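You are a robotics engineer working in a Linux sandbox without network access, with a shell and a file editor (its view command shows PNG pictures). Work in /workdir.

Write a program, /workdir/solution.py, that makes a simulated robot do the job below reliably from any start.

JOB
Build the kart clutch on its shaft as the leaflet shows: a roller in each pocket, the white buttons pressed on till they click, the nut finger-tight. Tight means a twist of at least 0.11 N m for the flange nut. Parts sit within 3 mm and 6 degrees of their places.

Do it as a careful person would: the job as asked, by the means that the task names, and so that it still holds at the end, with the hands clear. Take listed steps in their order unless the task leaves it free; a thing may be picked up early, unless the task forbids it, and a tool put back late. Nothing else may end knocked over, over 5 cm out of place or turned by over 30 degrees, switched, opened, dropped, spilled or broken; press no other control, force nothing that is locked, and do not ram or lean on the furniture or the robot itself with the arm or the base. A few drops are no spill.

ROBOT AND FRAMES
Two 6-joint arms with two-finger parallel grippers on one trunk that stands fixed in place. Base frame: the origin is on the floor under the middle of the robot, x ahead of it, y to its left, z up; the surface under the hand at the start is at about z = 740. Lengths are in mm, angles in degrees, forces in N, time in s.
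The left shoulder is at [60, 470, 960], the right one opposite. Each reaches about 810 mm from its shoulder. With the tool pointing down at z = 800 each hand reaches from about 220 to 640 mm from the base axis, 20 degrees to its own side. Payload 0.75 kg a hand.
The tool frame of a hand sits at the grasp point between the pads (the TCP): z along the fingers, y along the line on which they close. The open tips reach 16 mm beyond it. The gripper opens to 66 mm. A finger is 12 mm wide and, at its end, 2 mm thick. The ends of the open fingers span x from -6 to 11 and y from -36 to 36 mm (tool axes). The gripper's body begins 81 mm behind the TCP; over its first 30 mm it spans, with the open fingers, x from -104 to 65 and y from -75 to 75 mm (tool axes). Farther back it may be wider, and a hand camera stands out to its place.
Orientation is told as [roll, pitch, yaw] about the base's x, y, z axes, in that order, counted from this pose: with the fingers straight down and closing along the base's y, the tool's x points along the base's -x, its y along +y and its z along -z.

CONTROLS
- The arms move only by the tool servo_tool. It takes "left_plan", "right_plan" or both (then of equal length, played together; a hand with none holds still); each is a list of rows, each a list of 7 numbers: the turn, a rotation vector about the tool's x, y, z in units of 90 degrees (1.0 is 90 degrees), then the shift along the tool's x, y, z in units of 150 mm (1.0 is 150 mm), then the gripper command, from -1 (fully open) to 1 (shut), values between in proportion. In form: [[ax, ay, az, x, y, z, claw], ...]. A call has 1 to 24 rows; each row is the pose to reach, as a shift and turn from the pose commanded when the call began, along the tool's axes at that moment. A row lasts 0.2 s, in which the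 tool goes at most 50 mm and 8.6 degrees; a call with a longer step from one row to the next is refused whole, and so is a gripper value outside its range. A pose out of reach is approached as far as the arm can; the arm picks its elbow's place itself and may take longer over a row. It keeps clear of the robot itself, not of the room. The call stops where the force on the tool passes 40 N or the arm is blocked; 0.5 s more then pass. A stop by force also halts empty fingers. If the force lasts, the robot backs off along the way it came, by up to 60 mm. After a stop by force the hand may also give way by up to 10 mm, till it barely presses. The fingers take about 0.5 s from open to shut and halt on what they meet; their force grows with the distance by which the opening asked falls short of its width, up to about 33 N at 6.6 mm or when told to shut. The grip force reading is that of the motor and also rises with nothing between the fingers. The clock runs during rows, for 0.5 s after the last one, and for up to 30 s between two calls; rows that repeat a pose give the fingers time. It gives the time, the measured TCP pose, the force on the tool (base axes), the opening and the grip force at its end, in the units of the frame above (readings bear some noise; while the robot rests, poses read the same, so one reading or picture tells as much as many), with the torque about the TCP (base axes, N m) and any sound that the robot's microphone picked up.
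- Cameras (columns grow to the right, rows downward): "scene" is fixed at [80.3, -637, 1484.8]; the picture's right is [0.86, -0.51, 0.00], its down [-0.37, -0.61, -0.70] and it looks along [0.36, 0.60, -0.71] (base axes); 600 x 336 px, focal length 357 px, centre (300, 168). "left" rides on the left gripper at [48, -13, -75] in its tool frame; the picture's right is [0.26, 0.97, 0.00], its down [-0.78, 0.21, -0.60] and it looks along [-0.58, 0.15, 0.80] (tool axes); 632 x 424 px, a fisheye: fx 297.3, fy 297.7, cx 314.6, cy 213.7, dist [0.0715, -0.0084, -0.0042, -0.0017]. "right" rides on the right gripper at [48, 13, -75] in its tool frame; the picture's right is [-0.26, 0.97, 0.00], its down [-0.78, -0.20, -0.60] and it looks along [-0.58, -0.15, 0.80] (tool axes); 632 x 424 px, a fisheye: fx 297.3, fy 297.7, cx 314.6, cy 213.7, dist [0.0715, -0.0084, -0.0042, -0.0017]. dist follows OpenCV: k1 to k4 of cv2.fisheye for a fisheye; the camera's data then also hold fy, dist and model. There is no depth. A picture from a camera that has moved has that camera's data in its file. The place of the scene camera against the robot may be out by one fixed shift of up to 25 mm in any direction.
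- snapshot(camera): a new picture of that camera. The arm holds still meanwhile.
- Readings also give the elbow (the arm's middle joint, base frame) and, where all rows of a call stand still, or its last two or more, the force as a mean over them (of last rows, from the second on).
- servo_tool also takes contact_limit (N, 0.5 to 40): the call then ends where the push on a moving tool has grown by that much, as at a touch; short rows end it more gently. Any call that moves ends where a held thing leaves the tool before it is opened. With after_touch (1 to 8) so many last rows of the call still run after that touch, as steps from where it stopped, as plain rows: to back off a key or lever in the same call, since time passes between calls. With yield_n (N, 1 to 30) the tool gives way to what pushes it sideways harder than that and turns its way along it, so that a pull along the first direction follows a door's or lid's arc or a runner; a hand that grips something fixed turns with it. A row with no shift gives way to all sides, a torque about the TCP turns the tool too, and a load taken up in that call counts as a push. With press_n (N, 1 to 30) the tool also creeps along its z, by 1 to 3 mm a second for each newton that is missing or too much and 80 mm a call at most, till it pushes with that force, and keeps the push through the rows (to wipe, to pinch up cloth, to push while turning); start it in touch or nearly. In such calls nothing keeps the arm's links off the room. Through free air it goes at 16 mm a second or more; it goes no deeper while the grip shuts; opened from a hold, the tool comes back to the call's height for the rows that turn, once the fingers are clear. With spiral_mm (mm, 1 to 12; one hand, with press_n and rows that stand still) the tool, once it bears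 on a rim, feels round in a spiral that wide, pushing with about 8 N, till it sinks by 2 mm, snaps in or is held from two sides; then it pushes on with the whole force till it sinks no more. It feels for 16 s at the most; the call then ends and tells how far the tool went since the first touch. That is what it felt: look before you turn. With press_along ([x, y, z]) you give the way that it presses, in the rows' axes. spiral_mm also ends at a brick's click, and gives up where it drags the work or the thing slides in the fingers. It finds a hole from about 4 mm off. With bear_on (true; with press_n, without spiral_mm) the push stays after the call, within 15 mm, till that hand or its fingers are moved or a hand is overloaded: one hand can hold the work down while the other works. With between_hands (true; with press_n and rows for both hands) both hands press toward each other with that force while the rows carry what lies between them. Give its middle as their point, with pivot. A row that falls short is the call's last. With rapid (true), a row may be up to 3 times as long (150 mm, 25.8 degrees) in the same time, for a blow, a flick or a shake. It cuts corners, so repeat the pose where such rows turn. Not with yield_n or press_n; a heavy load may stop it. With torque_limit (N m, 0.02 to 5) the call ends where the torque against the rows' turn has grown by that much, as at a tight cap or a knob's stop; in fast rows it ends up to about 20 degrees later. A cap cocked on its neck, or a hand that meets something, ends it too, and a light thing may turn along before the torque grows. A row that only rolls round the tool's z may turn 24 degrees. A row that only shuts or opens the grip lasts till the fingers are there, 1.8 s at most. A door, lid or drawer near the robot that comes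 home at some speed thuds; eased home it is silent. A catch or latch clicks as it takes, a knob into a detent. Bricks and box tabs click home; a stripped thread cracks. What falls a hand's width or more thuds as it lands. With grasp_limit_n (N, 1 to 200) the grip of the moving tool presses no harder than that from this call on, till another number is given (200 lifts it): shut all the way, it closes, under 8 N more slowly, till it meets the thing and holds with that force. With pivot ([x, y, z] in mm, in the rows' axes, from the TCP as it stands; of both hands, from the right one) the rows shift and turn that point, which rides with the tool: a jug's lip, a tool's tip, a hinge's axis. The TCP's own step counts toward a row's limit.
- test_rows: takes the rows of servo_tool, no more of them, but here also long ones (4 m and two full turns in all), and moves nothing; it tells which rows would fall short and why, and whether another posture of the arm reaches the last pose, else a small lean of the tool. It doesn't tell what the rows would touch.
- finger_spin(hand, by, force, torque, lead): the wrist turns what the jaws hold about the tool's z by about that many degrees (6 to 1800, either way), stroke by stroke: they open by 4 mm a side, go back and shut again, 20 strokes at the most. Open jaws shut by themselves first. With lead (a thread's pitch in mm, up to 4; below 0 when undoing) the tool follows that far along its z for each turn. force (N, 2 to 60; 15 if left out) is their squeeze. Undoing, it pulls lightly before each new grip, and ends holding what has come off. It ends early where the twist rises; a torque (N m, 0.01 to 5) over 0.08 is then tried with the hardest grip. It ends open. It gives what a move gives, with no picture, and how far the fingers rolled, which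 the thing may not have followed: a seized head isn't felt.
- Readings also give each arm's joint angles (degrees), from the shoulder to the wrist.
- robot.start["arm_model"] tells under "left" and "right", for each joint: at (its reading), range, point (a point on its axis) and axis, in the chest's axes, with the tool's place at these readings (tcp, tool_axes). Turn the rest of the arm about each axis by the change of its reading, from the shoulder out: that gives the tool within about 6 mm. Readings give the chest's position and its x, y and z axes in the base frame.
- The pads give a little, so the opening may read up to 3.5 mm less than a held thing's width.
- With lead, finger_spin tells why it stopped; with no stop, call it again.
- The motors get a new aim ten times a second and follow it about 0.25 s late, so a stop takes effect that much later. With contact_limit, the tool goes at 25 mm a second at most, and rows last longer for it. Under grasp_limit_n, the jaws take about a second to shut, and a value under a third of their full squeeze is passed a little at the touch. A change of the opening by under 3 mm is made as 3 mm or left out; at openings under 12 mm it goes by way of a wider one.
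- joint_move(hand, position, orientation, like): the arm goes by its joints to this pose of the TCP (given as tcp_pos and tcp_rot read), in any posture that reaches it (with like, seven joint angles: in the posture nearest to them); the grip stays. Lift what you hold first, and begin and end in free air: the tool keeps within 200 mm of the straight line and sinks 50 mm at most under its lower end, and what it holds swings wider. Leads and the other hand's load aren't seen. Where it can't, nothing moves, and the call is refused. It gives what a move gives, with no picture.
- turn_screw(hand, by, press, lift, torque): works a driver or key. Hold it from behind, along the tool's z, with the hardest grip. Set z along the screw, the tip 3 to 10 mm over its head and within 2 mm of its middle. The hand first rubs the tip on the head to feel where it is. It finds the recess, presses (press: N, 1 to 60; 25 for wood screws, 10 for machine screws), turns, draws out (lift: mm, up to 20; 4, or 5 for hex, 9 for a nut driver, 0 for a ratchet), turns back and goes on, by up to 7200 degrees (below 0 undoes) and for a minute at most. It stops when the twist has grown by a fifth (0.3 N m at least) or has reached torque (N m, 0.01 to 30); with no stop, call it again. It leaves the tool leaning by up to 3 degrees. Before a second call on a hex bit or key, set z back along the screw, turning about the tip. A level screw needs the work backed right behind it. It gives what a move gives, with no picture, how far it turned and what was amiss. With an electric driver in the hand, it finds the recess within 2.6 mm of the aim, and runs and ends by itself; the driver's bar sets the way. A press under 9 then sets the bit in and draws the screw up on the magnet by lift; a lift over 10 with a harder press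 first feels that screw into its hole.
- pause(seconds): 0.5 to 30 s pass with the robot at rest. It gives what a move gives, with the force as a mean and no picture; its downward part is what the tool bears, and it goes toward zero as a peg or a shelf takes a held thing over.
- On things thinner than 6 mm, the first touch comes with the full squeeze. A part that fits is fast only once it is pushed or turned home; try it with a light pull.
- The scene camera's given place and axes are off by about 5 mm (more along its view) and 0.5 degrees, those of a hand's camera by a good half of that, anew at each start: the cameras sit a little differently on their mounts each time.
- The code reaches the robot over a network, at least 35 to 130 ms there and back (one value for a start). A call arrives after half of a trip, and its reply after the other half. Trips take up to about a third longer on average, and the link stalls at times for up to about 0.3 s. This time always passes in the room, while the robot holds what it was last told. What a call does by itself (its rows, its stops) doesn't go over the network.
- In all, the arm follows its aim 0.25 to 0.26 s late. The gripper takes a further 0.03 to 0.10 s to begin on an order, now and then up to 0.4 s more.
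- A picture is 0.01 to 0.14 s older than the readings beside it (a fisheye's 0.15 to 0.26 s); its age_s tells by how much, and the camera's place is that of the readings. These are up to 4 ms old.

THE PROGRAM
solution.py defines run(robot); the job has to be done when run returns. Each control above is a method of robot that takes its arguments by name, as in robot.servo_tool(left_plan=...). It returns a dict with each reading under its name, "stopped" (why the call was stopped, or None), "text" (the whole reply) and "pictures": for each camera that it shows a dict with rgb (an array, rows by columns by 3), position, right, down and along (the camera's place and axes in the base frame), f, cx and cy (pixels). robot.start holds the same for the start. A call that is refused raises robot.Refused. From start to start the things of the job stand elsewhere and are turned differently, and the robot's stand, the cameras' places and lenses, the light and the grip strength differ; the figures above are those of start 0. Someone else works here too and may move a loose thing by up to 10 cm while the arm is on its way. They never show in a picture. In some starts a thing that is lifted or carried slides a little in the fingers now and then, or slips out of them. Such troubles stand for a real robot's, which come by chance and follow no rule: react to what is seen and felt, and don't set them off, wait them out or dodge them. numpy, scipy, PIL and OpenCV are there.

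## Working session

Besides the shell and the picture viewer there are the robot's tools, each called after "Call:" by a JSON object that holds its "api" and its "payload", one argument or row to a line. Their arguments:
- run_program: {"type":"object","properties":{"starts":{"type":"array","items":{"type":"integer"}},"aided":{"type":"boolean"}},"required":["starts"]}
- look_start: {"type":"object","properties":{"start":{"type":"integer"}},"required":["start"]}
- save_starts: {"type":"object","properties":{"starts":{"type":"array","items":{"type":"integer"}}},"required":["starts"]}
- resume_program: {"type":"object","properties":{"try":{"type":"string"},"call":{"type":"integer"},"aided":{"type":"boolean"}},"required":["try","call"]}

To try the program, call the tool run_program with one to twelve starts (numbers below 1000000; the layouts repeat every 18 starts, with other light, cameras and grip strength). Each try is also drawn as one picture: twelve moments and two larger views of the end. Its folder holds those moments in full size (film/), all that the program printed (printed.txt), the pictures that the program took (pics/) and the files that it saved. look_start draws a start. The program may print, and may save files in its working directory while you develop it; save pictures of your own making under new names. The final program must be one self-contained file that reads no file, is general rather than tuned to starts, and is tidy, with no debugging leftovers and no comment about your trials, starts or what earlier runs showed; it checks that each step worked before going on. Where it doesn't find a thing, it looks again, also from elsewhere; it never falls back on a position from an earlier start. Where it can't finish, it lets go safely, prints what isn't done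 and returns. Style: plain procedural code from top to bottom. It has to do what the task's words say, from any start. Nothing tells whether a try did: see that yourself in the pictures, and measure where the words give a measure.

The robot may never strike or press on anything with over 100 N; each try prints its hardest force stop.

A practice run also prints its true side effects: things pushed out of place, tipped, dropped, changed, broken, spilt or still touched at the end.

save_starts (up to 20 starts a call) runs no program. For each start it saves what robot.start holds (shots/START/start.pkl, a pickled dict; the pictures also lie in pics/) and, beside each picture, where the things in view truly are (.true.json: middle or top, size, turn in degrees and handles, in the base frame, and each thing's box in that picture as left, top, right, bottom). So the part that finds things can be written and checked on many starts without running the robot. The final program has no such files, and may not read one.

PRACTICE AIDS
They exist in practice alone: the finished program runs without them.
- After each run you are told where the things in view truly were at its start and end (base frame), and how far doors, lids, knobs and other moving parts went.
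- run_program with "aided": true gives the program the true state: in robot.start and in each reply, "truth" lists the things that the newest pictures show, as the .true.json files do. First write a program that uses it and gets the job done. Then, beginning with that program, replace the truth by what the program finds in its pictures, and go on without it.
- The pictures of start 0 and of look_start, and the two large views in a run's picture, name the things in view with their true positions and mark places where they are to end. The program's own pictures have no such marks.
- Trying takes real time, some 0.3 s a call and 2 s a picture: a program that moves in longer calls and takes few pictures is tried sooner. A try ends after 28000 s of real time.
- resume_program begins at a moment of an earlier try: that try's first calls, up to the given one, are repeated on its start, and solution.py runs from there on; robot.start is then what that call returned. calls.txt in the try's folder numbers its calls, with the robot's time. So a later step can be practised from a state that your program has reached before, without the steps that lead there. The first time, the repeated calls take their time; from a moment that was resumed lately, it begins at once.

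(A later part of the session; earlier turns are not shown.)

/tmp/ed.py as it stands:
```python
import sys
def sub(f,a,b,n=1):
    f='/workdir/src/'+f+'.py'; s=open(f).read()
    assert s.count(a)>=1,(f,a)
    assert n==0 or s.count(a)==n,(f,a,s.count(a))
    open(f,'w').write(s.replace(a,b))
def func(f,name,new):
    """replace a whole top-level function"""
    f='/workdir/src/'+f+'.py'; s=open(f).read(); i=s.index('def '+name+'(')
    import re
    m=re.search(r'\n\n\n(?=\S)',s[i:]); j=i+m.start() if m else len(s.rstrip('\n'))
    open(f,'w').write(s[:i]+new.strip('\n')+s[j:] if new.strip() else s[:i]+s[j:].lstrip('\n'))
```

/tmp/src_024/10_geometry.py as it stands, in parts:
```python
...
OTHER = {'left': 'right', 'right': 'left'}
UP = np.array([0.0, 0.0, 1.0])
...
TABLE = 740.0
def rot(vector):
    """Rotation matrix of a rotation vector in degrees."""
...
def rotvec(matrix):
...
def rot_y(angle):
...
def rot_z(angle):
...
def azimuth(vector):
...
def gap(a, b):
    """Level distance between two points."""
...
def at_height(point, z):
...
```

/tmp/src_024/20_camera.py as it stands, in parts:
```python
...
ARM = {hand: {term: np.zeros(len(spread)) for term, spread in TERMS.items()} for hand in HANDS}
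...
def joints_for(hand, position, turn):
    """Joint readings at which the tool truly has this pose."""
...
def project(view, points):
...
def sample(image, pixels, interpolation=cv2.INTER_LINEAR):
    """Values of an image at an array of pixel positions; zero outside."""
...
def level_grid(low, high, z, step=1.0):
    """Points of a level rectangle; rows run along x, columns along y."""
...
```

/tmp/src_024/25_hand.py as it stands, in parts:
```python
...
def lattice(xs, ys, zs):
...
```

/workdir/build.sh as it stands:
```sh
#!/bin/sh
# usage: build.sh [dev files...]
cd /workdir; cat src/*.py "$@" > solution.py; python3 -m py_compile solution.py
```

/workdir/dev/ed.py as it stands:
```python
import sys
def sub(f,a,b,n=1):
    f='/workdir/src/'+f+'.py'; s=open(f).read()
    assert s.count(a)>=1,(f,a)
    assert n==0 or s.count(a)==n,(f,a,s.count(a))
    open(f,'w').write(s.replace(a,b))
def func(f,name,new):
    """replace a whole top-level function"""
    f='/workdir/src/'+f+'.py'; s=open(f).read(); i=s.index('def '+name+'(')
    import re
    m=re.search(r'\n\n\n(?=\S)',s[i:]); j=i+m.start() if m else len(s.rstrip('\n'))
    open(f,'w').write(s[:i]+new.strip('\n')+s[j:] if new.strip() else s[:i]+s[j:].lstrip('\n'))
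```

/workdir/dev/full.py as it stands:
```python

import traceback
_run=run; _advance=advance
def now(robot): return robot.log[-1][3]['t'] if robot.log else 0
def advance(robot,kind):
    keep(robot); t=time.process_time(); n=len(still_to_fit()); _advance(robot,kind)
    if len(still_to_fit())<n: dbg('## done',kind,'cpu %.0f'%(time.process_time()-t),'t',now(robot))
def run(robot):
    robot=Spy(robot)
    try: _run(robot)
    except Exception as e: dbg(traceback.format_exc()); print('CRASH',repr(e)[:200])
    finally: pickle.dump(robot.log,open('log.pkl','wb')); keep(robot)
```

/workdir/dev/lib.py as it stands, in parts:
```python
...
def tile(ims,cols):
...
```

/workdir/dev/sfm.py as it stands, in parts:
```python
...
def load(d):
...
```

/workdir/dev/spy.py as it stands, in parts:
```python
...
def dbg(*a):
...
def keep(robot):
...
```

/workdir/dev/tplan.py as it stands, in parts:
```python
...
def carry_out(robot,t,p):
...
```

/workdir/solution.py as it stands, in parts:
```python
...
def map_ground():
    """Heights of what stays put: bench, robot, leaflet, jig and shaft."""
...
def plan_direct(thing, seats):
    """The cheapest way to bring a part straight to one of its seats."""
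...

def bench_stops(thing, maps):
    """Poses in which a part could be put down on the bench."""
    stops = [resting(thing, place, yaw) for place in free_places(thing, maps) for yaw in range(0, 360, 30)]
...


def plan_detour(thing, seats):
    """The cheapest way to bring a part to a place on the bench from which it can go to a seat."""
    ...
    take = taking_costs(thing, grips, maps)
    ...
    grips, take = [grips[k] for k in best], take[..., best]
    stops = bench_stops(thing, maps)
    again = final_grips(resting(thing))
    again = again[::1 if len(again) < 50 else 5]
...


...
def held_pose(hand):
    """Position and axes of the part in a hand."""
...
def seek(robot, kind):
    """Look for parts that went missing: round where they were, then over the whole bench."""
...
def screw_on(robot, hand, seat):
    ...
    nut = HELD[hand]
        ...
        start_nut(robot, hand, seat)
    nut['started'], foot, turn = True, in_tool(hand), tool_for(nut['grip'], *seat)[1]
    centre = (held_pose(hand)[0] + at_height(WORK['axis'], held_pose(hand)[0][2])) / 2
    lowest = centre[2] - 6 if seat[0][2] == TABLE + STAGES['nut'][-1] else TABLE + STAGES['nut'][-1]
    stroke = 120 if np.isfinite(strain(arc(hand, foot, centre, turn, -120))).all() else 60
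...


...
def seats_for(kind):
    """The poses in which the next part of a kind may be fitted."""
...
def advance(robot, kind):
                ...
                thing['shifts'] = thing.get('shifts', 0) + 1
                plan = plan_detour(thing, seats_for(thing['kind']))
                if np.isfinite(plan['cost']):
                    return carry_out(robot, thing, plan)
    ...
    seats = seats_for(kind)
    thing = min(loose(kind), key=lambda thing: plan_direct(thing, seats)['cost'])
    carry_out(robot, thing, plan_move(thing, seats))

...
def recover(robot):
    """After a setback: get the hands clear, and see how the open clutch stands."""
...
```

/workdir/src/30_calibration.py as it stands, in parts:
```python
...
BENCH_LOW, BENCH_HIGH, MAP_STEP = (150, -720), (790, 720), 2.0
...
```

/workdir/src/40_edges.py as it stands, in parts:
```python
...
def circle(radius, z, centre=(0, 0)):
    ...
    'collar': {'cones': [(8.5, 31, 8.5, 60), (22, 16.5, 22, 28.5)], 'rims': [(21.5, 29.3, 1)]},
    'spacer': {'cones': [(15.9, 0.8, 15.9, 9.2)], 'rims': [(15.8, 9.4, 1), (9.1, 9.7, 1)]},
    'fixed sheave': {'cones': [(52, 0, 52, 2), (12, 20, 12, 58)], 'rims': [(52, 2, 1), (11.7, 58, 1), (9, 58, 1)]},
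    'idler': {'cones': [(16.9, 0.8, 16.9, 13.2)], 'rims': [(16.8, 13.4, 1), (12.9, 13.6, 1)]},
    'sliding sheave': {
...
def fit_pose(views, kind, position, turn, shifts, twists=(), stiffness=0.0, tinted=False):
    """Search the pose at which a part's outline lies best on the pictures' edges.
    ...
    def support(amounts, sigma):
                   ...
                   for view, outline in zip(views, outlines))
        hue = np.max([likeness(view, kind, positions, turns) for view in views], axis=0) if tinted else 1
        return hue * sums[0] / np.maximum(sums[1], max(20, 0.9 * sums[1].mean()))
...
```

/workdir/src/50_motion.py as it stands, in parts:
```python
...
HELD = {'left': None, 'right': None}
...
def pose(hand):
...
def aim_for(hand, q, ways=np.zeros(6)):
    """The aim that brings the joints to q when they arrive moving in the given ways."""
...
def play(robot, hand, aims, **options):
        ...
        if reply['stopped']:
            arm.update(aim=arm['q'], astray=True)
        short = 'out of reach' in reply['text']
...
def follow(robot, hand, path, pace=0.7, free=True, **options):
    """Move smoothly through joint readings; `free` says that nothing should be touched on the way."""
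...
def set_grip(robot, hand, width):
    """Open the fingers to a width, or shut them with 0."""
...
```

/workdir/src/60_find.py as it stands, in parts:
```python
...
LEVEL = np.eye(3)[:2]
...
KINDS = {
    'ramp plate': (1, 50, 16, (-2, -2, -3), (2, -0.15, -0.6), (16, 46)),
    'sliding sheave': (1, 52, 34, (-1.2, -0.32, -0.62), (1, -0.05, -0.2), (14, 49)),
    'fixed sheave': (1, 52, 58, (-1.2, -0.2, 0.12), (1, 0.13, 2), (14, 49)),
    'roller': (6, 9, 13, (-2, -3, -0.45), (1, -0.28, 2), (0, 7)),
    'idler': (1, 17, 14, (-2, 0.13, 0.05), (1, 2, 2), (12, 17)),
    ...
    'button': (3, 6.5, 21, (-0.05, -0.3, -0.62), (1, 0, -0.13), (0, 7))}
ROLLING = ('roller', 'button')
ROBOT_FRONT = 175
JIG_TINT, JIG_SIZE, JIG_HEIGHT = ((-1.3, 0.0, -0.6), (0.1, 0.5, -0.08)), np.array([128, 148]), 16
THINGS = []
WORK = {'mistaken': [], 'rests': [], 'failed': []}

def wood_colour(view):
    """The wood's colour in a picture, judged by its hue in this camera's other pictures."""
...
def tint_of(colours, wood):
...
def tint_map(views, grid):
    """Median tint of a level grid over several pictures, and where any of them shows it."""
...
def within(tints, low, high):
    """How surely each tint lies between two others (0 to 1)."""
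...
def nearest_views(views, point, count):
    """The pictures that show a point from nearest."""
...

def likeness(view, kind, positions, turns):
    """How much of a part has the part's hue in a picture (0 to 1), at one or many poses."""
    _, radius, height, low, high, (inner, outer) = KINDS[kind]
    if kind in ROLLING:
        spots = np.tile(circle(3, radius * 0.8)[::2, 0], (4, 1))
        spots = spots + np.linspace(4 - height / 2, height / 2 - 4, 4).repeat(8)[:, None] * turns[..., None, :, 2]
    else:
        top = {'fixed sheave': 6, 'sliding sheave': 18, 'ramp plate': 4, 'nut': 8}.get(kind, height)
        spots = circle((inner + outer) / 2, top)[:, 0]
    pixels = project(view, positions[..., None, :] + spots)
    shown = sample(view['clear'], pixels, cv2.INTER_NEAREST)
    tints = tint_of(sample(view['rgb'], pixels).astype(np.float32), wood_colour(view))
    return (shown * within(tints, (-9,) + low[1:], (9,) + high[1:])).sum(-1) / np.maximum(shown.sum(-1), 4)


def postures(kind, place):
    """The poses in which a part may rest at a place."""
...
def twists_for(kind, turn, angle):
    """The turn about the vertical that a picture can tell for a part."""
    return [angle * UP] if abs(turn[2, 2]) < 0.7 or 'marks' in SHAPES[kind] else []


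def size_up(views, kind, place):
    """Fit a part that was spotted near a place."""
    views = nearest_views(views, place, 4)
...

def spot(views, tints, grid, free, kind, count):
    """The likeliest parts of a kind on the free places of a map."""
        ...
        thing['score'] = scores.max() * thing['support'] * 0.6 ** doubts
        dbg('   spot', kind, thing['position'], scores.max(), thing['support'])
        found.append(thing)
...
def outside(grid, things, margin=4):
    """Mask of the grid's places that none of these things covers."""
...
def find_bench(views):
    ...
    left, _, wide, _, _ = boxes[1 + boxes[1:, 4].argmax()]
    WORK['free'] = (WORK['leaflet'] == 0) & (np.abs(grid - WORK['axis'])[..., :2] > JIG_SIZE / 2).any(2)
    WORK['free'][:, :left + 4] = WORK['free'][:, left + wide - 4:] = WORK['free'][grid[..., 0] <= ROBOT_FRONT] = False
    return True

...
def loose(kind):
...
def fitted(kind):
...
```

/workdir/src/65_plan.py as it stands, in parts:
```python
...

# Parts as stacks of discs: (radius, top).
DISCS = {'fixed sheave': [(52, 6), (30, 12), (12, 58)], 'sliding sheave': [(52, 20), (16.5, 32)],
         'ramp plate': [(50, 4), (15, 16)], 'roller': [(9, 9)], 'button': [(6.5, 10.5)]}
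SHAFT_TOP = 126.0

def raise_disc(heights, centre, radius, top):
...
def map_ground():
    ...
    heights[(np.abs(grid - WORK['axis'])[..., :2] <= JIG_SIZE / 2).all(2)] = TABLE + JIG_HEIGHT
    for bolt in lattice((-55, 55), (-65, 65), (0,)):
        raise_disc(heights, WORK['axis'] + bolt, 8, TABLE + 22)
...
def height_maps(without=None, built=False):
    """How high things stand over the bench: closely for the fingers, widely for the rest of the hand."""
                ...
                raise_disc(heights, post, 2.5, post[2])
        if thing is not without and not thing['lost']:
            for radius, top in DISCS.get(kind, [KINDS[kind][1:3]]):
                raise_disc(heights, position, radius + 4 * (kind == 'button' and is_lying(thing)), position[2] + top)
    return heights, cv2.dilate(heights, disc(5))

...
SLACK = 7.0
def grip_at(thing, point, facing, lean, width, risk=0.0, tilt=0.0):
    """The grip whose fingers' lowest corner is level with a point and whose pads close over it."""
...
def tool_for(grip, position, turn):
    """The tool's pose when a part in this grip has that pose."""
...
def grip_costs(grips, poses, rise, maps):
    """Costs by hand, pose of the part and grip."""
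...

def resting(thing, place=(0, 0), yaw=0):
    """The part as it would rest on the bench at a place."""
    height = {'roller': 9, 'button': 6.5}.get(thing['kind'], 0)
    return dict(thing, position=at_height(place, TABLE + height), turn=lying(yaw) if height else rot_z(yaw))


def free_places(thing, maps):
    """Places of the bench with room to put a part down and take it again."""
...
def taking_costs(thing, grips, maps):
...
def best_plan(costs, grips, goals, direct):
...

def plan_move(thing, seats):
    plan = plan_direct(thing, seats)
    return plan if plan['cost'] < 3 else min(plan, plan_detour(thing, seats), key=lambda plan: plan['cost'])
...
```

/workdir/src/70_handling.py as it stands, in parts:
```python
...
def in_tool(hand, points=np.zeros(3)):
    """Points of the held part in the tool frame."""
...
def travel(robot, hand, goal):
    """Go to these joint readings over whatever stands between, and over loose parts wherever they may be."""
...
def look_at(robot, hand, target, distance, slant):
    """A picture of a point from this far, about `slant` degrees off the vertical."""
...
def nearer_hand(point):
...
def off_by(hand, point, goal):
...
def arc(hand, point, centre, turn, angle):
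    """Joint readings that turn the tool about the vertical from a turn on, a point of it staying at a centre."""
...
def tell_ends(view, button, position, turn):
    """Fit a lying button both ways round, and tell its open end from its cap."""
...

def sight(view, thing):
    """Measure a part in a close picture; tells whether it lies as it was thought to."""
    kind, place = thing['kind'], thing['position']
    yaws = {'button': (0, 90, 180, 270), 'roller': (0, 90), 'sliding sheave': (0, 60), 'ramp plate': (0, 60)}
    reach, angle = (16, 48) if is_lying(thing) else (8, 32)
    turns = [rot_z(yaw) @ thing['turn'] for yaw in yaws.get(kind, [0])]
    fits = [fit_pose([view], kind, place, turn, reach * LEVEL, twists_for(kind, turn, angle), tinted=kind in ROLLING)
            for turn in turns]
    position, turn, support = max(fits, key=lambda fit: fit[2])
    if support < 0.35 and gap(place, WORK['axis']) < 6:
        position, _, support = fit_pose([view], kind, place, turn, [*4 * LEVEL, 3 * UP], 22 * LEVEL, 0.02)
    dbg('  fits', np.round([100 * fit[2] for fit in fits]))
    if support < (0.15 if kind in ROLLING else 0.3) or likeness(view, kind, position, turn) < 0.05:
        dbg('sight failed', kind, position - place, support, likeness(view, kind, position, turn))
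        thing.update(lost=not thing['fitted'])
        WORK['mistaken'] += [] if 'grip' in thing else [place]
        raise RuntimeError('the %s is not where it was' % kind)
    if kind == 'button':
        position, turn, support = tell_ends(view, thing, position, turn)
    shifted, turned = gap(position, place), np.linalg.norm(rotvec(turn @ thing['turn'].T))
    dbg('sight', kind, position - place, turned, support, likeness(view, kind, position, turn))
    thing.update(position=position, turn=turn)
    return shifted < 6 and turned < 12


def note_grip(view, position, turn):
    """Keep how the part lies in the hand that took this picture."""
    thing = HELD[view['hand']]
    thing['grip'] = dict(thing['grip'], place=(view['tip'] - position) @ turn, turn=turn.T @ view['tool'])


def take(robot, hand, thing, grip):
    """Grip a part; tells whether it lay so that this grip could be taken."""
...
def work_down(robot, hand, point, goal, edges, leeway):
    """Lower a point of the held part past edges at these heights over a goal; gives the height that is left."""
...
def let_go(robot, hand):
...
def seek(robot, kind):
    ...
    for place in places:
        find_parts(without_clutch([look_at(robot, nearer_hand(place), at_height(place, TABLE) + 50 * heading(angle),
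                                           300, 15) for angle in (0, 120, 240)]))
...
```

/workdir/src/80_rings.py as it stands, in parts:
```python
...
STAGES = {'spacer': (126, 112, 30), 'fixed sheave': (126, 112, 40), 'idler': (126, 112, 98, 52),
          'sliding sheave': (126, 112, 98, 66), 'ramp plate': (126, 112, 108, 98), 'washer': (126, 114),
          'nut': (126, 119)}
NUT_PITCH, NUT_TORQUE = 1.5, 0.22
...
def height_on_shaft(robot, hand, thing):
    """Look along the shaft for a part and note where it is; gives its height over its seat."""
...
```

```bash
cd /workdir && cp -r src src_026 && cat > /tmp/e.py <<'EOF'
exec(open('/workdir/dev/ed.py').read())
sub('50_motion',"arm.update(aim=arm['q'], astray=True)","arm.update(aim=aim_for(hand, arm['q']), astray=True)")

# ---- postures
sub('40_edges',"'rims': [(15.8, 9.4, 1), (9.1, 9.7, 1)]}","\n               'rims': [(15.8, 9.4, 1), (9.1, 9.7, 1), (15.8, 0.6, -1), (9.1, 0.3, -1)]}")
sub('40_edges',"'rims': [(16.8, 13.4, 1), (12.9, 13.6, 1)]}","\n              'rims': [(16.8, 13.4, 1), (12.9, 13.6, 1), (16.8, 0.6, -1), (12.9, 0.4, -1)]}")
sub('40_edges',")], \n",")],\n",0)
sub('60_find',"""ROLLING = ('roller', 'button')
""","""ROLLING = ('roller', 'button')
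# The tilts of its axis at which a part can come to rest, the usual one first.
TILTS = {'spacer': (0, 90), 'idler': (0, 90), 'roller': (90, 0), 'button': (90, 0, 180), 'nut': (0, 106, 180)}
""")
func('60_find','is_lying','''
def is_lying(turn):
    return abs(turn[2, 2]) < 0.7


def tilt_of(turn):
    return np.degrees(np.arccos(np.clip(turn[2, 2], -1, 1)))


def tumbled(thing):
    """Whether a part on the bench rests in another way than the usual one."""
    return not thing['fitted'] and abs(tilt_of(thing['turn']) - TILTS.get(thing['kind'], [0])[0]) > 45


def foot_of(kind):
    return {'roller': -6.5, 'button': -10.5}.get(kind, 0.0)


def hull_of(kind):
    radius, height = KINDS[kind][1:3]
    rings = (radius, 0), (radius / 2, 0), (9 if kind == 'nut' else min(radius, 17), height)
    return np.vstack([circle(ring, foot_of(kind) + z)[:, 0] for ring, z in rings])


def middle_of(thing):
    return thing['position'] + thing['turn'][:, 2] * (foot_of(thing['kind']) + KINDS[thing['kind']][2] / 2)


def top_of(thing):
    return thing['position'][2] + (hull_of(thing['kind']) @ thing['turn'][2]).max()


def rest_pose(kind, place, turn):
    """The pose of a part with this turn that touches the level of a place, its middle over that place."""
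    middle = turn[:, 2] * (foot_of(kind) + KINDS[kind][2] / 2)
    return place - at_height(middle, (hull_of(kind) @ turn[2]).min()), turn
''')
func('60_find','likeness','''
def likeness(view, kind, positions, turns):
    """How much of a part has the part's hue in a picture (0 to 1), at one or many poses."""
    _, radius, height, low, high, (inner, outer) = KINDS[kind]
    if kind in ROLLING and is_lying(turns.reshape(-1, 3, 3)[0]):
        spots = np.tile(circle(3, radius * 0.8)[::2, 0], (4, 1))
        spots = spots + np.linspace(4 - height / 2, height / 2 - 4, 4).repeat(8)[:, None] * turns[..., None, :, 2]
    else:
        top = {'fixed sheave': 6, 'sliding sheave': 18, 'ramp plate': 4, 'nut': 8, 'roller': 4, 'button': 0}
        ring = 7.3 if kind == 'roller' else (inner + outer) / 2
        spots = circle(ring, top.get(kind, height))[:, 0] @ turns.swapaxes(-1, -2)
    pixels = project(view, positions[..., None, :] + spots)
    shown = sample(view['clear'], pixels, cv2.INTER_NEAREST)
    tints = tint_of(sample(view['rgb'], pixels).astype(np.float32), wood_colour(view))
    return (shown * within(tints, (-9,) + low[1:], (9,) + high[1:])).sum(-1) / np.maximum(shown.sum(-1), 4)
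''')
func('60_find','postures','''
def postures(kind, place, stray):
    """The poses in which a part may rest at a place; a stray one may have tumbled."""
    floors = [TABLE + JIG_HEIGHT * (np.abs(place - WORK['axis'])[:2] < JIG_SIZE / 2).all()]
    if kind == 'roller':
        racked = any(gap(place, rest_place) < 15 for rest_place in WORK['rests'])
        floors = [floors[0], floors[0] + RACK_HEIGHT][racked and not stray:]
    yaws = (0, 90) if kind == 'roller' else (0, 90, 180, 270)
    return [rest_pose(kind, at_height(place, floor), rot_z(yaw) @ rot_y(tilt)) for floor in floors
            for tilt in TILTS.get(kind, [0])[:3 if stray else 1] for yaw in (yaws if tilt % 180 else [0])]
''')
sub('60_find',"ROBOT_FRONT = 175\n","ROBOT_FRONT, RACK_HEIGHT = 175, 8\n")
sub('60_find',"if abs(turn[2, 2]) < 0.7 or 'marks'","if is_lying(turn) or 'marks'")
func('60_find','size_up','''
def size_up(views, kind, place, stray):
    """Fit a part that was spotted near a place."""
    views = nearest_views(views, place, 4)
    reach = 14 if kind == 'sliding sheave' else 7
    fits = [fit_pose(views, kind, position, turn, reach * LEVEL, twists_for(kind, turn, 60), tinted=kind in ROLLING)
            for position, turn in postures(kind, place, stray) if views]
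    position, turn, support = max(fits, key=lambda fit: fit[2], default=(place, np.eye(3), 0))
    return {'kind': kind, 'position': position, 'turn': turn, 'support': support,
            'fitted': False, 'lost': False, 'stray': stray}
''')
sub('60_find',"def spot(views, tints, grid, free, kind, count):","def spot(views, tints, grid, free, kind, count, stray):")
sub('60_find',"size_up(views, kind, place)\n","size_up(views, kind, place, stray)\n")
sub('60_find',"dbg('   spot', kind, thing['position'],","dbg('   spot', kind, thing['position'], tilt_of(thing['turn']),")
sub('60_find',"""    WORK['free'] = (WORK['leaflet'] == 0) & (np.abs(grid - WORK['axis'])[..., :2] > JIG_SIZE / 2).any(2)
    WORK['free'][:, :left + 4] = WORK['free'][:, left + wide - 4:] = WORK['free'][grid[..., 0] <= ROBOT_FRONT] = False
""","""    bench = (WORK['leaflet'] == 0) & (grid[..., 0] > ROBOT_FRONT)
    bench[:, :left + 4] = bench[:, left + wide - 4:] = False
    offsets = np.abs(grid - WORK['axis'])[..., :2]
    WORK['free'] = bench & (offsets > JIG_SIZE / 2).any(2)
    WORK['open'] = bench & (np.linalg.norm(offsets, axis=2) > 34) & (np.linalg.norm(offsets - BOLT, axis=2) > 14)
""")
sub('60_find',"THINGS = []\n","BOLT = np.array([55, 65])\nTHINGS = []\n")
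sub('65_plan',"lattice((-55, 55), (-65, 65), (0,))","lattice((-BOLT[0], BOLT[0]), (-BOLT[1], BOLT[1]), (0,))")
func('60_find','find_parts','''
def find_parts(views, stray=False):
    """Add to THINGS those missing parts that the pictures show; stray ones may lie anyhow, also on the jig."""
    grid = level_grid(BENCH_LOW, BENCH_HIGH, TABLE + 8, MAP_STEP)
    tints, raised = (tint_map(views, grid + z * UP)[0] for z in (0, 12))
    for kind in KINDS:
        missing = KINDS[kind][0] - sum(thing['kind'] == kind for thing in THINGS)
        if missing > 0:
            free = WORK['open' if stray else 'free'] & outside(grid, THINGS)
            THINGS.extend(spot(views, raised if kind == 'roller' else tints, grid, free, kind, missing, stray))
    racked = [thing['position'] for thing in loose('roller') if abs(thing['position'][2] - TABLE - RACK_HEIGHT - 9) < 1]
    WORK['rests'] += racked if len(racked) > 2 else []
''')
func('70_handling','foot_of',''); func('70_handling','top_of',''); func('70_handling','hull_of','')
sub('65_plan',"""        if thing is not without and not thing['lost']:
            for radius, top in DISCS.get(kind, [KINDS[kind][1:3]]):
                raise_disc(heights, position, radius + 4 * (kind == 'button' and is_lying(thing)), position[2] + top)
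""","""        if thing is without or thing['lost']:
            continue
        for radius, top in DISCS.get(kind, []):
            raise_disc(heights, position, radius, position[2] + top)
        if kind not in DISCS:
            long = kind == 'button' and is_lying(thing['turn'])
            raise_disc(heights, middle_of(thing), KINDS[kind][1] + 4 * long, top_of(thing) + 4 * long)
""")
sub('65_plan',""",
         'ramp plate': [(50, 4), (15, 16)], 'roller': [(9, 9)], 'button': [(6.5, 10.5)]}""",""",
         'ramp plate': [(50, 4), (15, 16)]}""")
sub('65_plan',"# Parts as stacks of discs","# The large parts as stacks of discs")
func('65_plan','resting','''
def resting(thing, place=(0, 0), yaw=0):
    """The part as it would rest on the bench at a place, in the usual way."""
    turn = rot_z(yaw) @ rot_y(TILTS.get(thing['kind'], [0])[0])
    return dict(thing, position=rest_pose(thing['kind'], at_height(place, TABLE), turn)[0], turn=turn)
''')
sub('65_plan','''def plan_move(thing, seats):
''','''def plan_tipping(thing, wanted):
    """The cheapest way to tip a part toward a wanted tilt and put it down again."""
    kind, turn, maps = thing['kind'], thing['turn'], height_maps(thing)
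    facings = azimuth(turn[:, 2]) + np.array([0, 180]) if is_lying(turn) else range(0, 360, 30)
    grips = [grip_at(thing, middle_of(thing) - 3 * UP, facing, lean, 2 * KINDS[kind][1], 0.5)
             for facing in facings for lean in (-45, -35, -25, 35, 45, 55)]
    take, places, plans = taking_costs(thing, grips, maps), free_places(thing, maps), [{'cost': np.inf}]
    for k in np.argsort(take.min((0, 1)))[:24]:
        for angle in (-90, -70, 70, 90):
            tipped = turn @ rot(angle * grips[k]['turn'][:, 1])
            if abs(tilt_of(tipped) - wanted) < abs(tilt_of(turn) - wanted) - 45:
                poses = [rest_pose(kind, np.zeros(3), rot_z(yaw) @ tipped) for yaw in range(0, 360, 30)]
                stops = [(place + position, stop_turn) for place in places for position, stop_turn in poses]
                costs = take[..., k, None] + grip_costs(grips[k:k + 1], stops, 25, maps) + (90 - abs(angle)) / 25
                plans.append(best_plan(costs, grips[k:k + 1], stops, False))
    return min(plans, key=lambda plan: plan['cost'])


def plan_move(thing, seats):
    if tumbled(thing):
        return plan_tipping(thing, TILTS[thing['kind']][0])
''')
func('70_handling','sight','''
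def sight(view, thing):
    """Measure a part in a close picture; tells whether it lies as it was thought to."""
    kind, place = thing['kind'], thing['position']
    yaws = {'button': (0, 90, 180, 270), 'roller': (0, 90), 'sliding sheave': (0, 60), 'ramp plate': (0, 60)}
    poses = [(place, rot_z(yaw) @ thing['turn']) for yaw in yaws.get(kind, [0])]
    if thing['stray'] and gap(place, WORK['axis']) > 25:
        poses += postures(kind, middle_of(thing), True)
    fits = [fit_pose([view], kind, position, turn, (16 if is_lying(turn) else 8) * LEVEL,
                     twists_for(kind, turn, 48 if is_lying(turn) else 32), tinted=kind in ROLLING)
            for position, turn in poses]
    alike = [abs(tilt_of(turn) - tilt_of(thing['turn'])) < 45 and abs(position[2] - place[2]) < 3
             for position, turn in poses]
    position, turn, support = fits[np.argmax([fit[2] * (1 + 0.1 * same) for fit, same in zip(fits, alike)])]
    if support < 0.35 and gap(place, WORK['axis']) < 6:
        position, _, support = fit_pose([view], kind, place, turn, [*4 * LEVEL, 3 * UP], 22 * LEVEL, 0.02)
    dbg('  fits', np.round([100 * fit[2] for fit in fits]))
    if support < (0.15 if kind in ROLLING else 0.3) or likeness(view, kind, position, turn) < 0.05:
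        dbg('sight failed', kind, position - place, support, likeness(view, kind, position, turn))
        thing.update(lost=not thing['fitted'])
        WORK['mistaken'] += [] if 'grip' in thing else [place]
        raise RuntimeError('the %s is not where it was' % kind)
    if kind == 'button' and is_lying(turn):
        position, turn, support = tell_ends(view, thing, position, turn)
    shifted, turned = np.linalg.norm(position - place), turn_between(kind, turn, thing['turn'])
    dbg('sight', kind, position - place, turned, tilt_of(turn), support, likeness(view, kind, position, turn))
    if shifted > 6 or turned > 12:
        thing.update(position=position, turn=turn)
        return False
    thing.update(position=position, turn=turn)
    return True
''')
EOF
echo skip
```

```text
skip
```

```bash
cd /workdir && python3 - <<'EOF'
s=open('/tmp/e.py').read()
i=s.index("func('70_handling','sight'")
s=s[:i]+r"""func('70_handling','sight','''
def sight(view, thing):
    \"\"\"Measure a part in a close picture; tells whether it lies as it was thought to.\"\"\"
    kind, place, stray = thing['kind'], thing['position'], thing.pop('stray', False)
    yaws = {'button': (0, 90, 180, 270), 'roller': (0, 90), 'sliding sheave': (0, 60), 'ramp plate': (0, 60)}
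    poses = [(place, rot_z(yaw) @ thing['turn']) for yaw in yaws.get(kind, [0])]
    others = [(position, turn) for position, turn in postures(kind, middle_of(thing), True)
              if stray and (abs(tilt_of(turn) - tilt_of(thing['turn'])) > 45 or abs(position[2] - place[2]) > 4)]
    fits = [fit_pose([view], kind, position, turn, (16 if is_lying(turn) else 8) * LEVEL,
                     twists_for(kind, turn, 48 if is_lying(turn) else 32), tinted=kind in ROLLING)
            for position, turn in poses + others]
    position, turn, support = fits[np.argmax([fit[2] * (1.1 if k < len(poses) else 1) for k, fit in enumerate(fits)])]
    if support < 0.35 and gap(place, WORK['axis']) < 6:
        position, _, support = fit_pose([view], kind, place, turn, [*4 * LEVEL, 3 * UP], 22 * LEVEL, 0.02)
    dbg('  fits', np.round([100 * fit[2] for fit in fits]))
    if support < (0.15 if kind in ROLLING else 0.3) or likeness(view, kind, position, turn) < 0.05:
        dbg('sight failed', kind, position - place, support, likeness(view, kind, position, turn))
        thing.update(lost=not thing['fitted'])
        WORK['mistaken'] += [] if 'grip' in thing else [place]
        raise RuntimeError('the %s is not where it was' % kind)
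    if kind == 'button' and is_lying(turn):
        position, turn, support = tell_ends(view, thing, position, turn)
    shifted, turned = np.linalg.norm(position - place), np.linalg.norm(rotvec(turn @ thing['turn'].T))
    dbg('sight', kind, position - place, turned, tilt_of(turn), support, likeness(view, kind, position, turn))
    thing.update(position=position, turn=turn)
    return shifted < 6 and turned < 12
''')
sub('70_handling',"        set_grip(robot, hand, max(width, grip['width']) + SLACK)\n","        set_grip(robot, hand, max(width, grip['width']) + SLACK)\n        thing['stray'] = gap(thing['position'], WORK['axis']) > 25\n")
func('70_handling','put_down','''
def put_down(robot, hand, position, turn):
    \"\"\"Set the held part on the bench.\"\"\"
    thing = HELD[hand]
    kind, stray = thing['kind'], tumbled(thing)
    travel(robot, hand, joints_for(hand, *tool_for(thing['grip'], position + 18 * UP, turn)))
    work_down(robot, hand, in_tool(hand), position - 0.5 * UP, [], 25)
    dbg('put down', off_by(hand, in_tool(hand), position))
    let_go(robot, hand)
    tilt = min(TILTS.get(kind, [0]), key=lambda tilt: abs(tilt - tilt_of(thing['turn'])))
    yaw = azimuth(thing['turn'][:, 2] if tilt % 180 else thing['turn'][:, 0])
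    position, turn = rest_pose(kind, at_height(middle_of(thing), TABLE), rot_z(yaw) @ rot_y(tilt))
    thing.update(position=position, turn=turn, stray=stray)
''')
sub('70_handling',"300, 15) for angle in (0, 120, 240)]))","300, 15) for angle in (0, 120, 240)]), True)")
sub('70_handling',"        find_parts(views)\n","        find_parts(views, True)\n")

# ---- things on the shaft
func('80_rings','on_shaft','''
def on_shaft(thing):
    return thing['kind'] in STAGES and gap(thing['position'], WORK['axis']) < 20
''')
func('80_rings','height_on_shaft','''
def fit_on_shaft(views, thing, seat):
    \"\"\"The pose along the shaft at which a part lies best on these pictures, and its support.\"\"\"
    kind, turn = thing['kind'], rot_z(azimuth(thing['turn'][:, 0]))
    fits = [fit_pose(views, kind, seat + z * UP, turn, [*1.5 * LEVEL, 5 * UP], twists_for(kind, turn, 30), 0.03)
            for z in range(0, int(SHAFT_TOP) + 6 - STAGES[kind][-1], 8)]
    scores = [support + 0.2 * likeness(views[0], kind, position, turn) for position, turn, support in fits]
    position, turn, support = fits[np.argmax(scores + 0.03 * np.eye(len(fits))[0])]
    if position[2] > seat[2] + 4:
        position, _, support = fit_pose(views, kind, position, turn, [*3 * LEVEL, 5 * UP], 22 * LEVEL, 0.02)
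    dbg('on shaft', kind, position - seat, support, np.round(100 * np.array(scores)))
    return position, turn, support


def check_on_shaft(robot, hand, thing):
    \"\"\"Look along the shaft for a part, from both hands if in doubt; tells whether it is down on its seat.\"\"\"
    seat, views = WORK['axis'] + STAGES[thing['kind']][-1] * UP, []
    for looker in (hand, OTHER[hand]):
        views.append(look_at(robot, looker, seat + 12 * UP, 170, 38))
        position, turn, support = fit_on_shaft(views, thing, seat)
        if support > 0.3 and position[2] < seat[2] + 2.5:
            break
    thing.update(position=position, turn=turn, lost=support < 0.3)
    seated = support >= 0.3 and position[2] < seat[2] + 4
    if thing['kind'] == 'nut':
        thing['started'] = seated
    elif seated:
        thing.update(position=seat, fitted=True)
    return seated
''')
sub('80_rings','''    if height_on_shaft(robot, hand, thing) > 4:
        raise RuntimeError('the %s hangs over its seat' % thing['kind'])
    thing.update(fitted=True, position=seat[0])
''','''    if not check_on_shaft(robot, hand, thing):
        print('the %s is not down on its seat' % thing['kind'])
''')
func('80_rings','twist_nut','''
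def twist_nut(robot, hand, centre, turn, stroke):
    \"\"\"Turn the held nut by one stroke; tells whether the twist stopped it again and again.\"\"\"
    done, halts = 0, 0
    while halts < 3:
        step = min(stroke - done, 30) if halts else stroke - done
        ran = follow(robot, hand, arc(hand, in_tool(hand), centre - 1 * UP, rot_z(-done) @ turn, -step), 0.9, False,
                     torque_limit=NUT_TORQUE)
        if ran and done + step > stroke - 1:
            return False
        before, done = done, -rotvec(pose(hand)[1] @ turn.T)[2]
        halts = 0 if ran else halts + 1 if done - before < 15 else 1
        dbg('halt', done, ARM[hand]['width'], robot.last[hand + '_ft_torque'])
    return True
''')
sub('80_rings','''    height = height_on_shaft(robot, hand, nut)
    nut.update(fitted=tight and height < 3, started=tight or height < 4.5)
''','''    nut['fitted'] = check_on_shaft(robot, hand, nut) and tight
''')
sub('90_run','''    if fitted('sliding sheave') and not fitted('ramp plate') and not on_shaft('ramp plate'):
''','''    shafted = [thing for thing in THINGS if on_shaft(thing) and not thing['fitted']]
    for thing in shafted:
        check_on_shaft(robot, nearer_hand(WORK['axis']), thing)
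    if fitted('sliding sheave') and not fitted('ramp plate') and not shafted:
''')
"""
open('/tmp/e.py','w').write(s.replace('\\"\\"\\"','"""'))
EOF
python3 /tmp/e.py && grep -n "is_lying(" src/*.py
```

```text
src/60_find.py:81:def is_lying(turn):
src/60_find.py:139:    if kind in ROLLING and is_lying(turns.reshape(-1, 3, 3)[0]):
src/60_find.py:165:    return [angle * UP] if is_lying(turn) or 'marks' in SHAPES[kind] else []
src/65_plan.py:54:            long = kind == 'button' and is_lying(thing['turn'])
src/65_plan.py:222:    facings = azimuth(turn[:, 2]) + np.array([0, 180]) if is_lying(turn) else range(0, 360, 30)
src/70_handling.py:153:    fits = [fit_pose([view], kind, position, turn, (16 if is_lying(turn) else 8) * LEVEL,
src/70_handling.py:154:                     twists_for(kind, turn, 48 if is_lying(turn) else 32), tinted=kind in ROLLING)
src/70_handling.py:165:    if kind == 'button' and is_lying(turn):
```

```bash
cd /workdir && cat > /tmp/e.py <<'EOF'
exec(open('/workdir/dev/ed.py').read())
func('80_rings','check_on_shaft','''
def check_on_shaft(robot, hand, thing):
    """Look along the shaft for a part, and from lower down if in doubt; tells whether it is on its seat."""
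    seat, views = WORK['axis'] + STAGES[thing['kind']][-1] * UP, []
    for slant in (38, 62):
        views.append(look_at(robot, hand, seat + 12 * UP, 170, slant))
        position, turn, support = fit_on_shaft(views, thing, seat)
        if support > 0.3 and position[2] < seat[2] + 2.5:
            break
    thing.update(position=position, turn=turn, lost=support <= 0.3)
    seated = support > 0.3 and position[2] < seat[2] + 4
    if seated:
        thing.update({'started': True} if thing['kind'] == 'nut' else {'position': seat, 'fitted': True})
    return seated
''')
sub('80_rings',"        print('the %s is not down on its seat' % thing['kind'])","        raise RuntimeError('the %s is not down on its seat' % thing['kind'])")
sub('80_rings',"""    nut['fitted'] = check_on_shaft(robot, hand, nut) and tight
""","""    seated = check_on_shaft(robot, hand, nut)
    nut.update(fitted=seated and tight, started=seated or tight)
""")
sub('80_rings',"""    nut['started'], foot, turn = True, in_tool(hand), tool_for(nut['grip'], *seat)[1]
    centre = (held_pose(hand)[0] + at_height(WORK['axis'], held_pose(hand)[0][2])) / 2
""","""    foot, turn = in_tool(hand), tool_for(nut['grip'], *seat)[1]
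    centre = (held_pose(hand)[0] + at_height(WORK['axis'], held_pose(hand)[0][2])) / 2
    nut.update(started=True, position=centre.copy())
""")
func('65_plan','bench_stops','''
def bench_stops(thing, turn, maps):
    """Poses in which a part could be put down on the bench, tilted as in this turn."""
    poses = [rest_pose(thing['kind'], np.zeros(3), rot_z(yaw) @ turn) for yaw in range(0, 360, 30)]
    places = list(free_places(thing, maps)) or [at_height(thing['position'], TABLE)]
    return [(place + position, stop_turn) for place in places for position, stop_turn in poses]
''')
sub('65_plan',"    stops = bench_stops(thing, maps)\n","    stops = bench_stops(thing, resting(thing)['turn'], maps)\n")
sub('65_plan',"take, places, plans = taking_costs(thing, grips, maps), free_places(thing, maps), [{'cost': np.inf}]","take, plans = taking_costs(thing, grips, maps), []")
sub('65_plan',"""                poses = [rest_pose(kind, np.zeros(3), rot_z(yaw) @ tipped) for yaw in range(0, 360, 30)]
                stops = [(place + position, stop_turn) for place in places for position, stop_turn in poses]
""","""                stops = bench_stops(thing, tipped, maps)
""")
sub('70_handling',"            stops = bench_stops(thing, maps)\n","            stops = bench_stops(thing, (thing if tumbled(thing) else resting(thing))['turn'], maps)\n")
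sub('90_run',"thing = min(loose(kind), key=lambda thing: plan_direct(thing, seats)['cost'])","thing = min(loose(kind), key=lambda thing: (tumbled(thing), plan_direct(thing, seats)['cost']))")
sub('90_run',"""                plan = plan_detour(thing, seats_for(thing['kind']))
""","""                plan = plan_move(thing, seats_for(thing['kind']), detour=True)
""")
func('65_plan','plan_move','''
def plan_move(thing, seats, detour=False):
    """The next move for a part: onto its usual side, to a better place, or straight to a seat."""
    if tumbled(thing):
        return plan_tipping(thing, TILTS[thing['kind']][0])
    plans = [] if detour else [plan_direct(thing, seats)]
    if detour or plans[0]['cost'] >= 3:
        plans.append(plan_detour(thing, seats))
    return min(plans, key=lambda plan: plan['cost'])
''')
EOF
python3 /tmp/e.py
cat > dev/x10.py <<'EOF'

# tip parts over, lose them, find them and right them
def truth_of(robot,kind,p):
    T=[t for t in robot.last.get('truth') or [] if kind.split()[-1] in t['name'] and gap(t['centre'],p)<40]
    return [(np.round(t['centre']).tolist(),t['yaw'],t['tilt']) for t in T]
def attempt(robot,f):
    try: f()
    except (RuntimeError,robot.Refused) as e:
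        dbg('SETBACK',e); print('setback',e); recover(robot)
def build(robot):
    for kind,tilts in (('idler',[90]),('roller',[0]),('nut',[106]),('spacer',[90]),('button',[0]),('nut',[106,180])):
        keep(robot)
        th=min(loose(kind),key=lambda t:plan_direct(t,seats_for(kind))['cost'])
        for w in tilts:
            for _ in range(3):
                if abs(tilt_of(th['turn'])-w)<30 or th['lost']: break
                attempt(robot,lambda:carry_out(robot,th,plan_tipping(th,w)))
        p=th['position']; look_at(robot,nearer_hand(p),at_height(p,TABLE),200,20); print('TIPPED',kind,tilts,truth_of(robot,kind,p)); dbg('TIPPED',kind,p,truth_of(robot,kind,p))
        th['lost']=True; th['position']=p+[12,-10,30]; others=[id(t) for t in THINGS]; keep(robot)
        for _ in range(5):
            if any(t['lost'] for t in THINGS) or len(loose(kind))<KINDS[kind][0]: attempt(robot,lambda:seek(robot,kind))
            new=[t for t in loose(kind) if id(t) not in others]
            if not new: print(' not found'); break
            th=new[0]; dbg('FOUND',th['position'],tilt_of(th['turn']))
            if tumbled(th): attempt(robot,lambda:carry_out(robot,th,plan_move(th,None)))
            else:
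                v=look_at(robot,nearer_hand(th['position']),middle_of(th),130,25); attempt(robot,lambda:sight(v,th))
                if not tumbled(th) and not th['lost']: print(' RIGHTED',_,th['position'].round(),truth_of(robot,kind,th['position'])); break
EOF
./build.sh dev/spy.py dev/full.py dev/x10.py && python3 -c "
import solution" && rm -f dbg.txt; cat > /tmp/t.py <<'EOF'
import sys; sys.argv=sys.argv[:1]
exec(open('/workdir/dev/tplan.py').read().split("if __name__")[0])
for d in ('runs/013_start2','runs/013_start5'):
    ARM.update(pickle.load(open(d+'/arm.pkl','rb'))); W,T=pickle.load(open(d+'/world.pkl','rb')); WORK.update(W); THINGS[:]=T; map_ground()
    for kind,w in (('idler',90),('roller',0),('nut',106),('button',0)):
        th=loose(kind)[0]; t=time.time(); p=plan_tipping(th,w); print(kind,p['cost'],p['hand'],lean(th['turn']@p['grip']['turn']),lean(p['goal'][1]@p['grip']['turn']),p['goal'][0],tilt_of(p['goal'][1]),time.time()-t)
        th['position'],th['turn']=rest_pose(kind,at_height(p['goal'][0],TABLE),rot_z(azimuth(p['goal'][1][:,2]))@rot_y(w))
        t=time.time(); p=plan_move(th,None); print('  back',p['cost'],p['hand'],lean(th['turn']@p['grip']['turn']),lean(p['goal'][1]@p['grip']['turn']),p['goal'][0],tilt_of(p['goal'][1]),time.time()-t)
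EOF
python3 /tmp/t.py
```

```text
idler 2.0510834140462606 left -45 45 [266.5  -86.06 756.98] 90.0 1.1546063423156738
  back 1.6755370853228382 left 45 -45 [270. -80. 740.] 0.0 0.3038623332977295
roller 2.023391822844033 right -35 35 [ 270.   -320.    749.19] 20.00000000000001 0.276261568069458
  back 2.023391822844033 right 35 -35 [270.     0.   750.67] 70.0 1.1005358695983887
nut 1.9824457420788635 right 45 -45 [266.5   46.06 752.5 ] 90.0 1.0641264915466309
  back 1.9646344712740964 right -45 45 [ 270.96 -161.67  743.45] 16.000000000000064 0.28124427795410156
button inf left 25 95 [ 270.   -240.    752.09] 20.00000000000001 0.2667558193206787
  back 2.023391822844033 right 35 -35 [ 270.  -160.   749.7] 70.0 1.0611622333526611
idler 2.2041244900569343 right -35 35 [ 266.71 -365.7   755.97] 70.0 1.1803474426269531
  back 1.799078730456809 right 45 -45 [270. -40. 740.] 0.0 0.2824387550354004
roller 2.023391822844034 right -35 35 [ 270.   -280.    749.19] 20.000000000000032 0.28100156784057617
  back 2.023391822844034 right 35 -35 [ 270.   -120.    750.66] 70.0 1.0854883193969727
nut 2.073170863553605 right 25 -45 [266.71 -34.3  751.73] 69.99999999999999 1.094630241394043
  back 1.771288265627737 right 45 -45 [270.96 -41.67 743.45] 16.00000000000004 0.28415727615356445
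button 2.023391822844033 right 35 -35 [ 270.   -120.    752.09] 20.00000000000001 0.26874828338623047
  back 1.878523415348691 right 45 -45 [430.    40.   746.49] 90.0 1.0950582027435303
```

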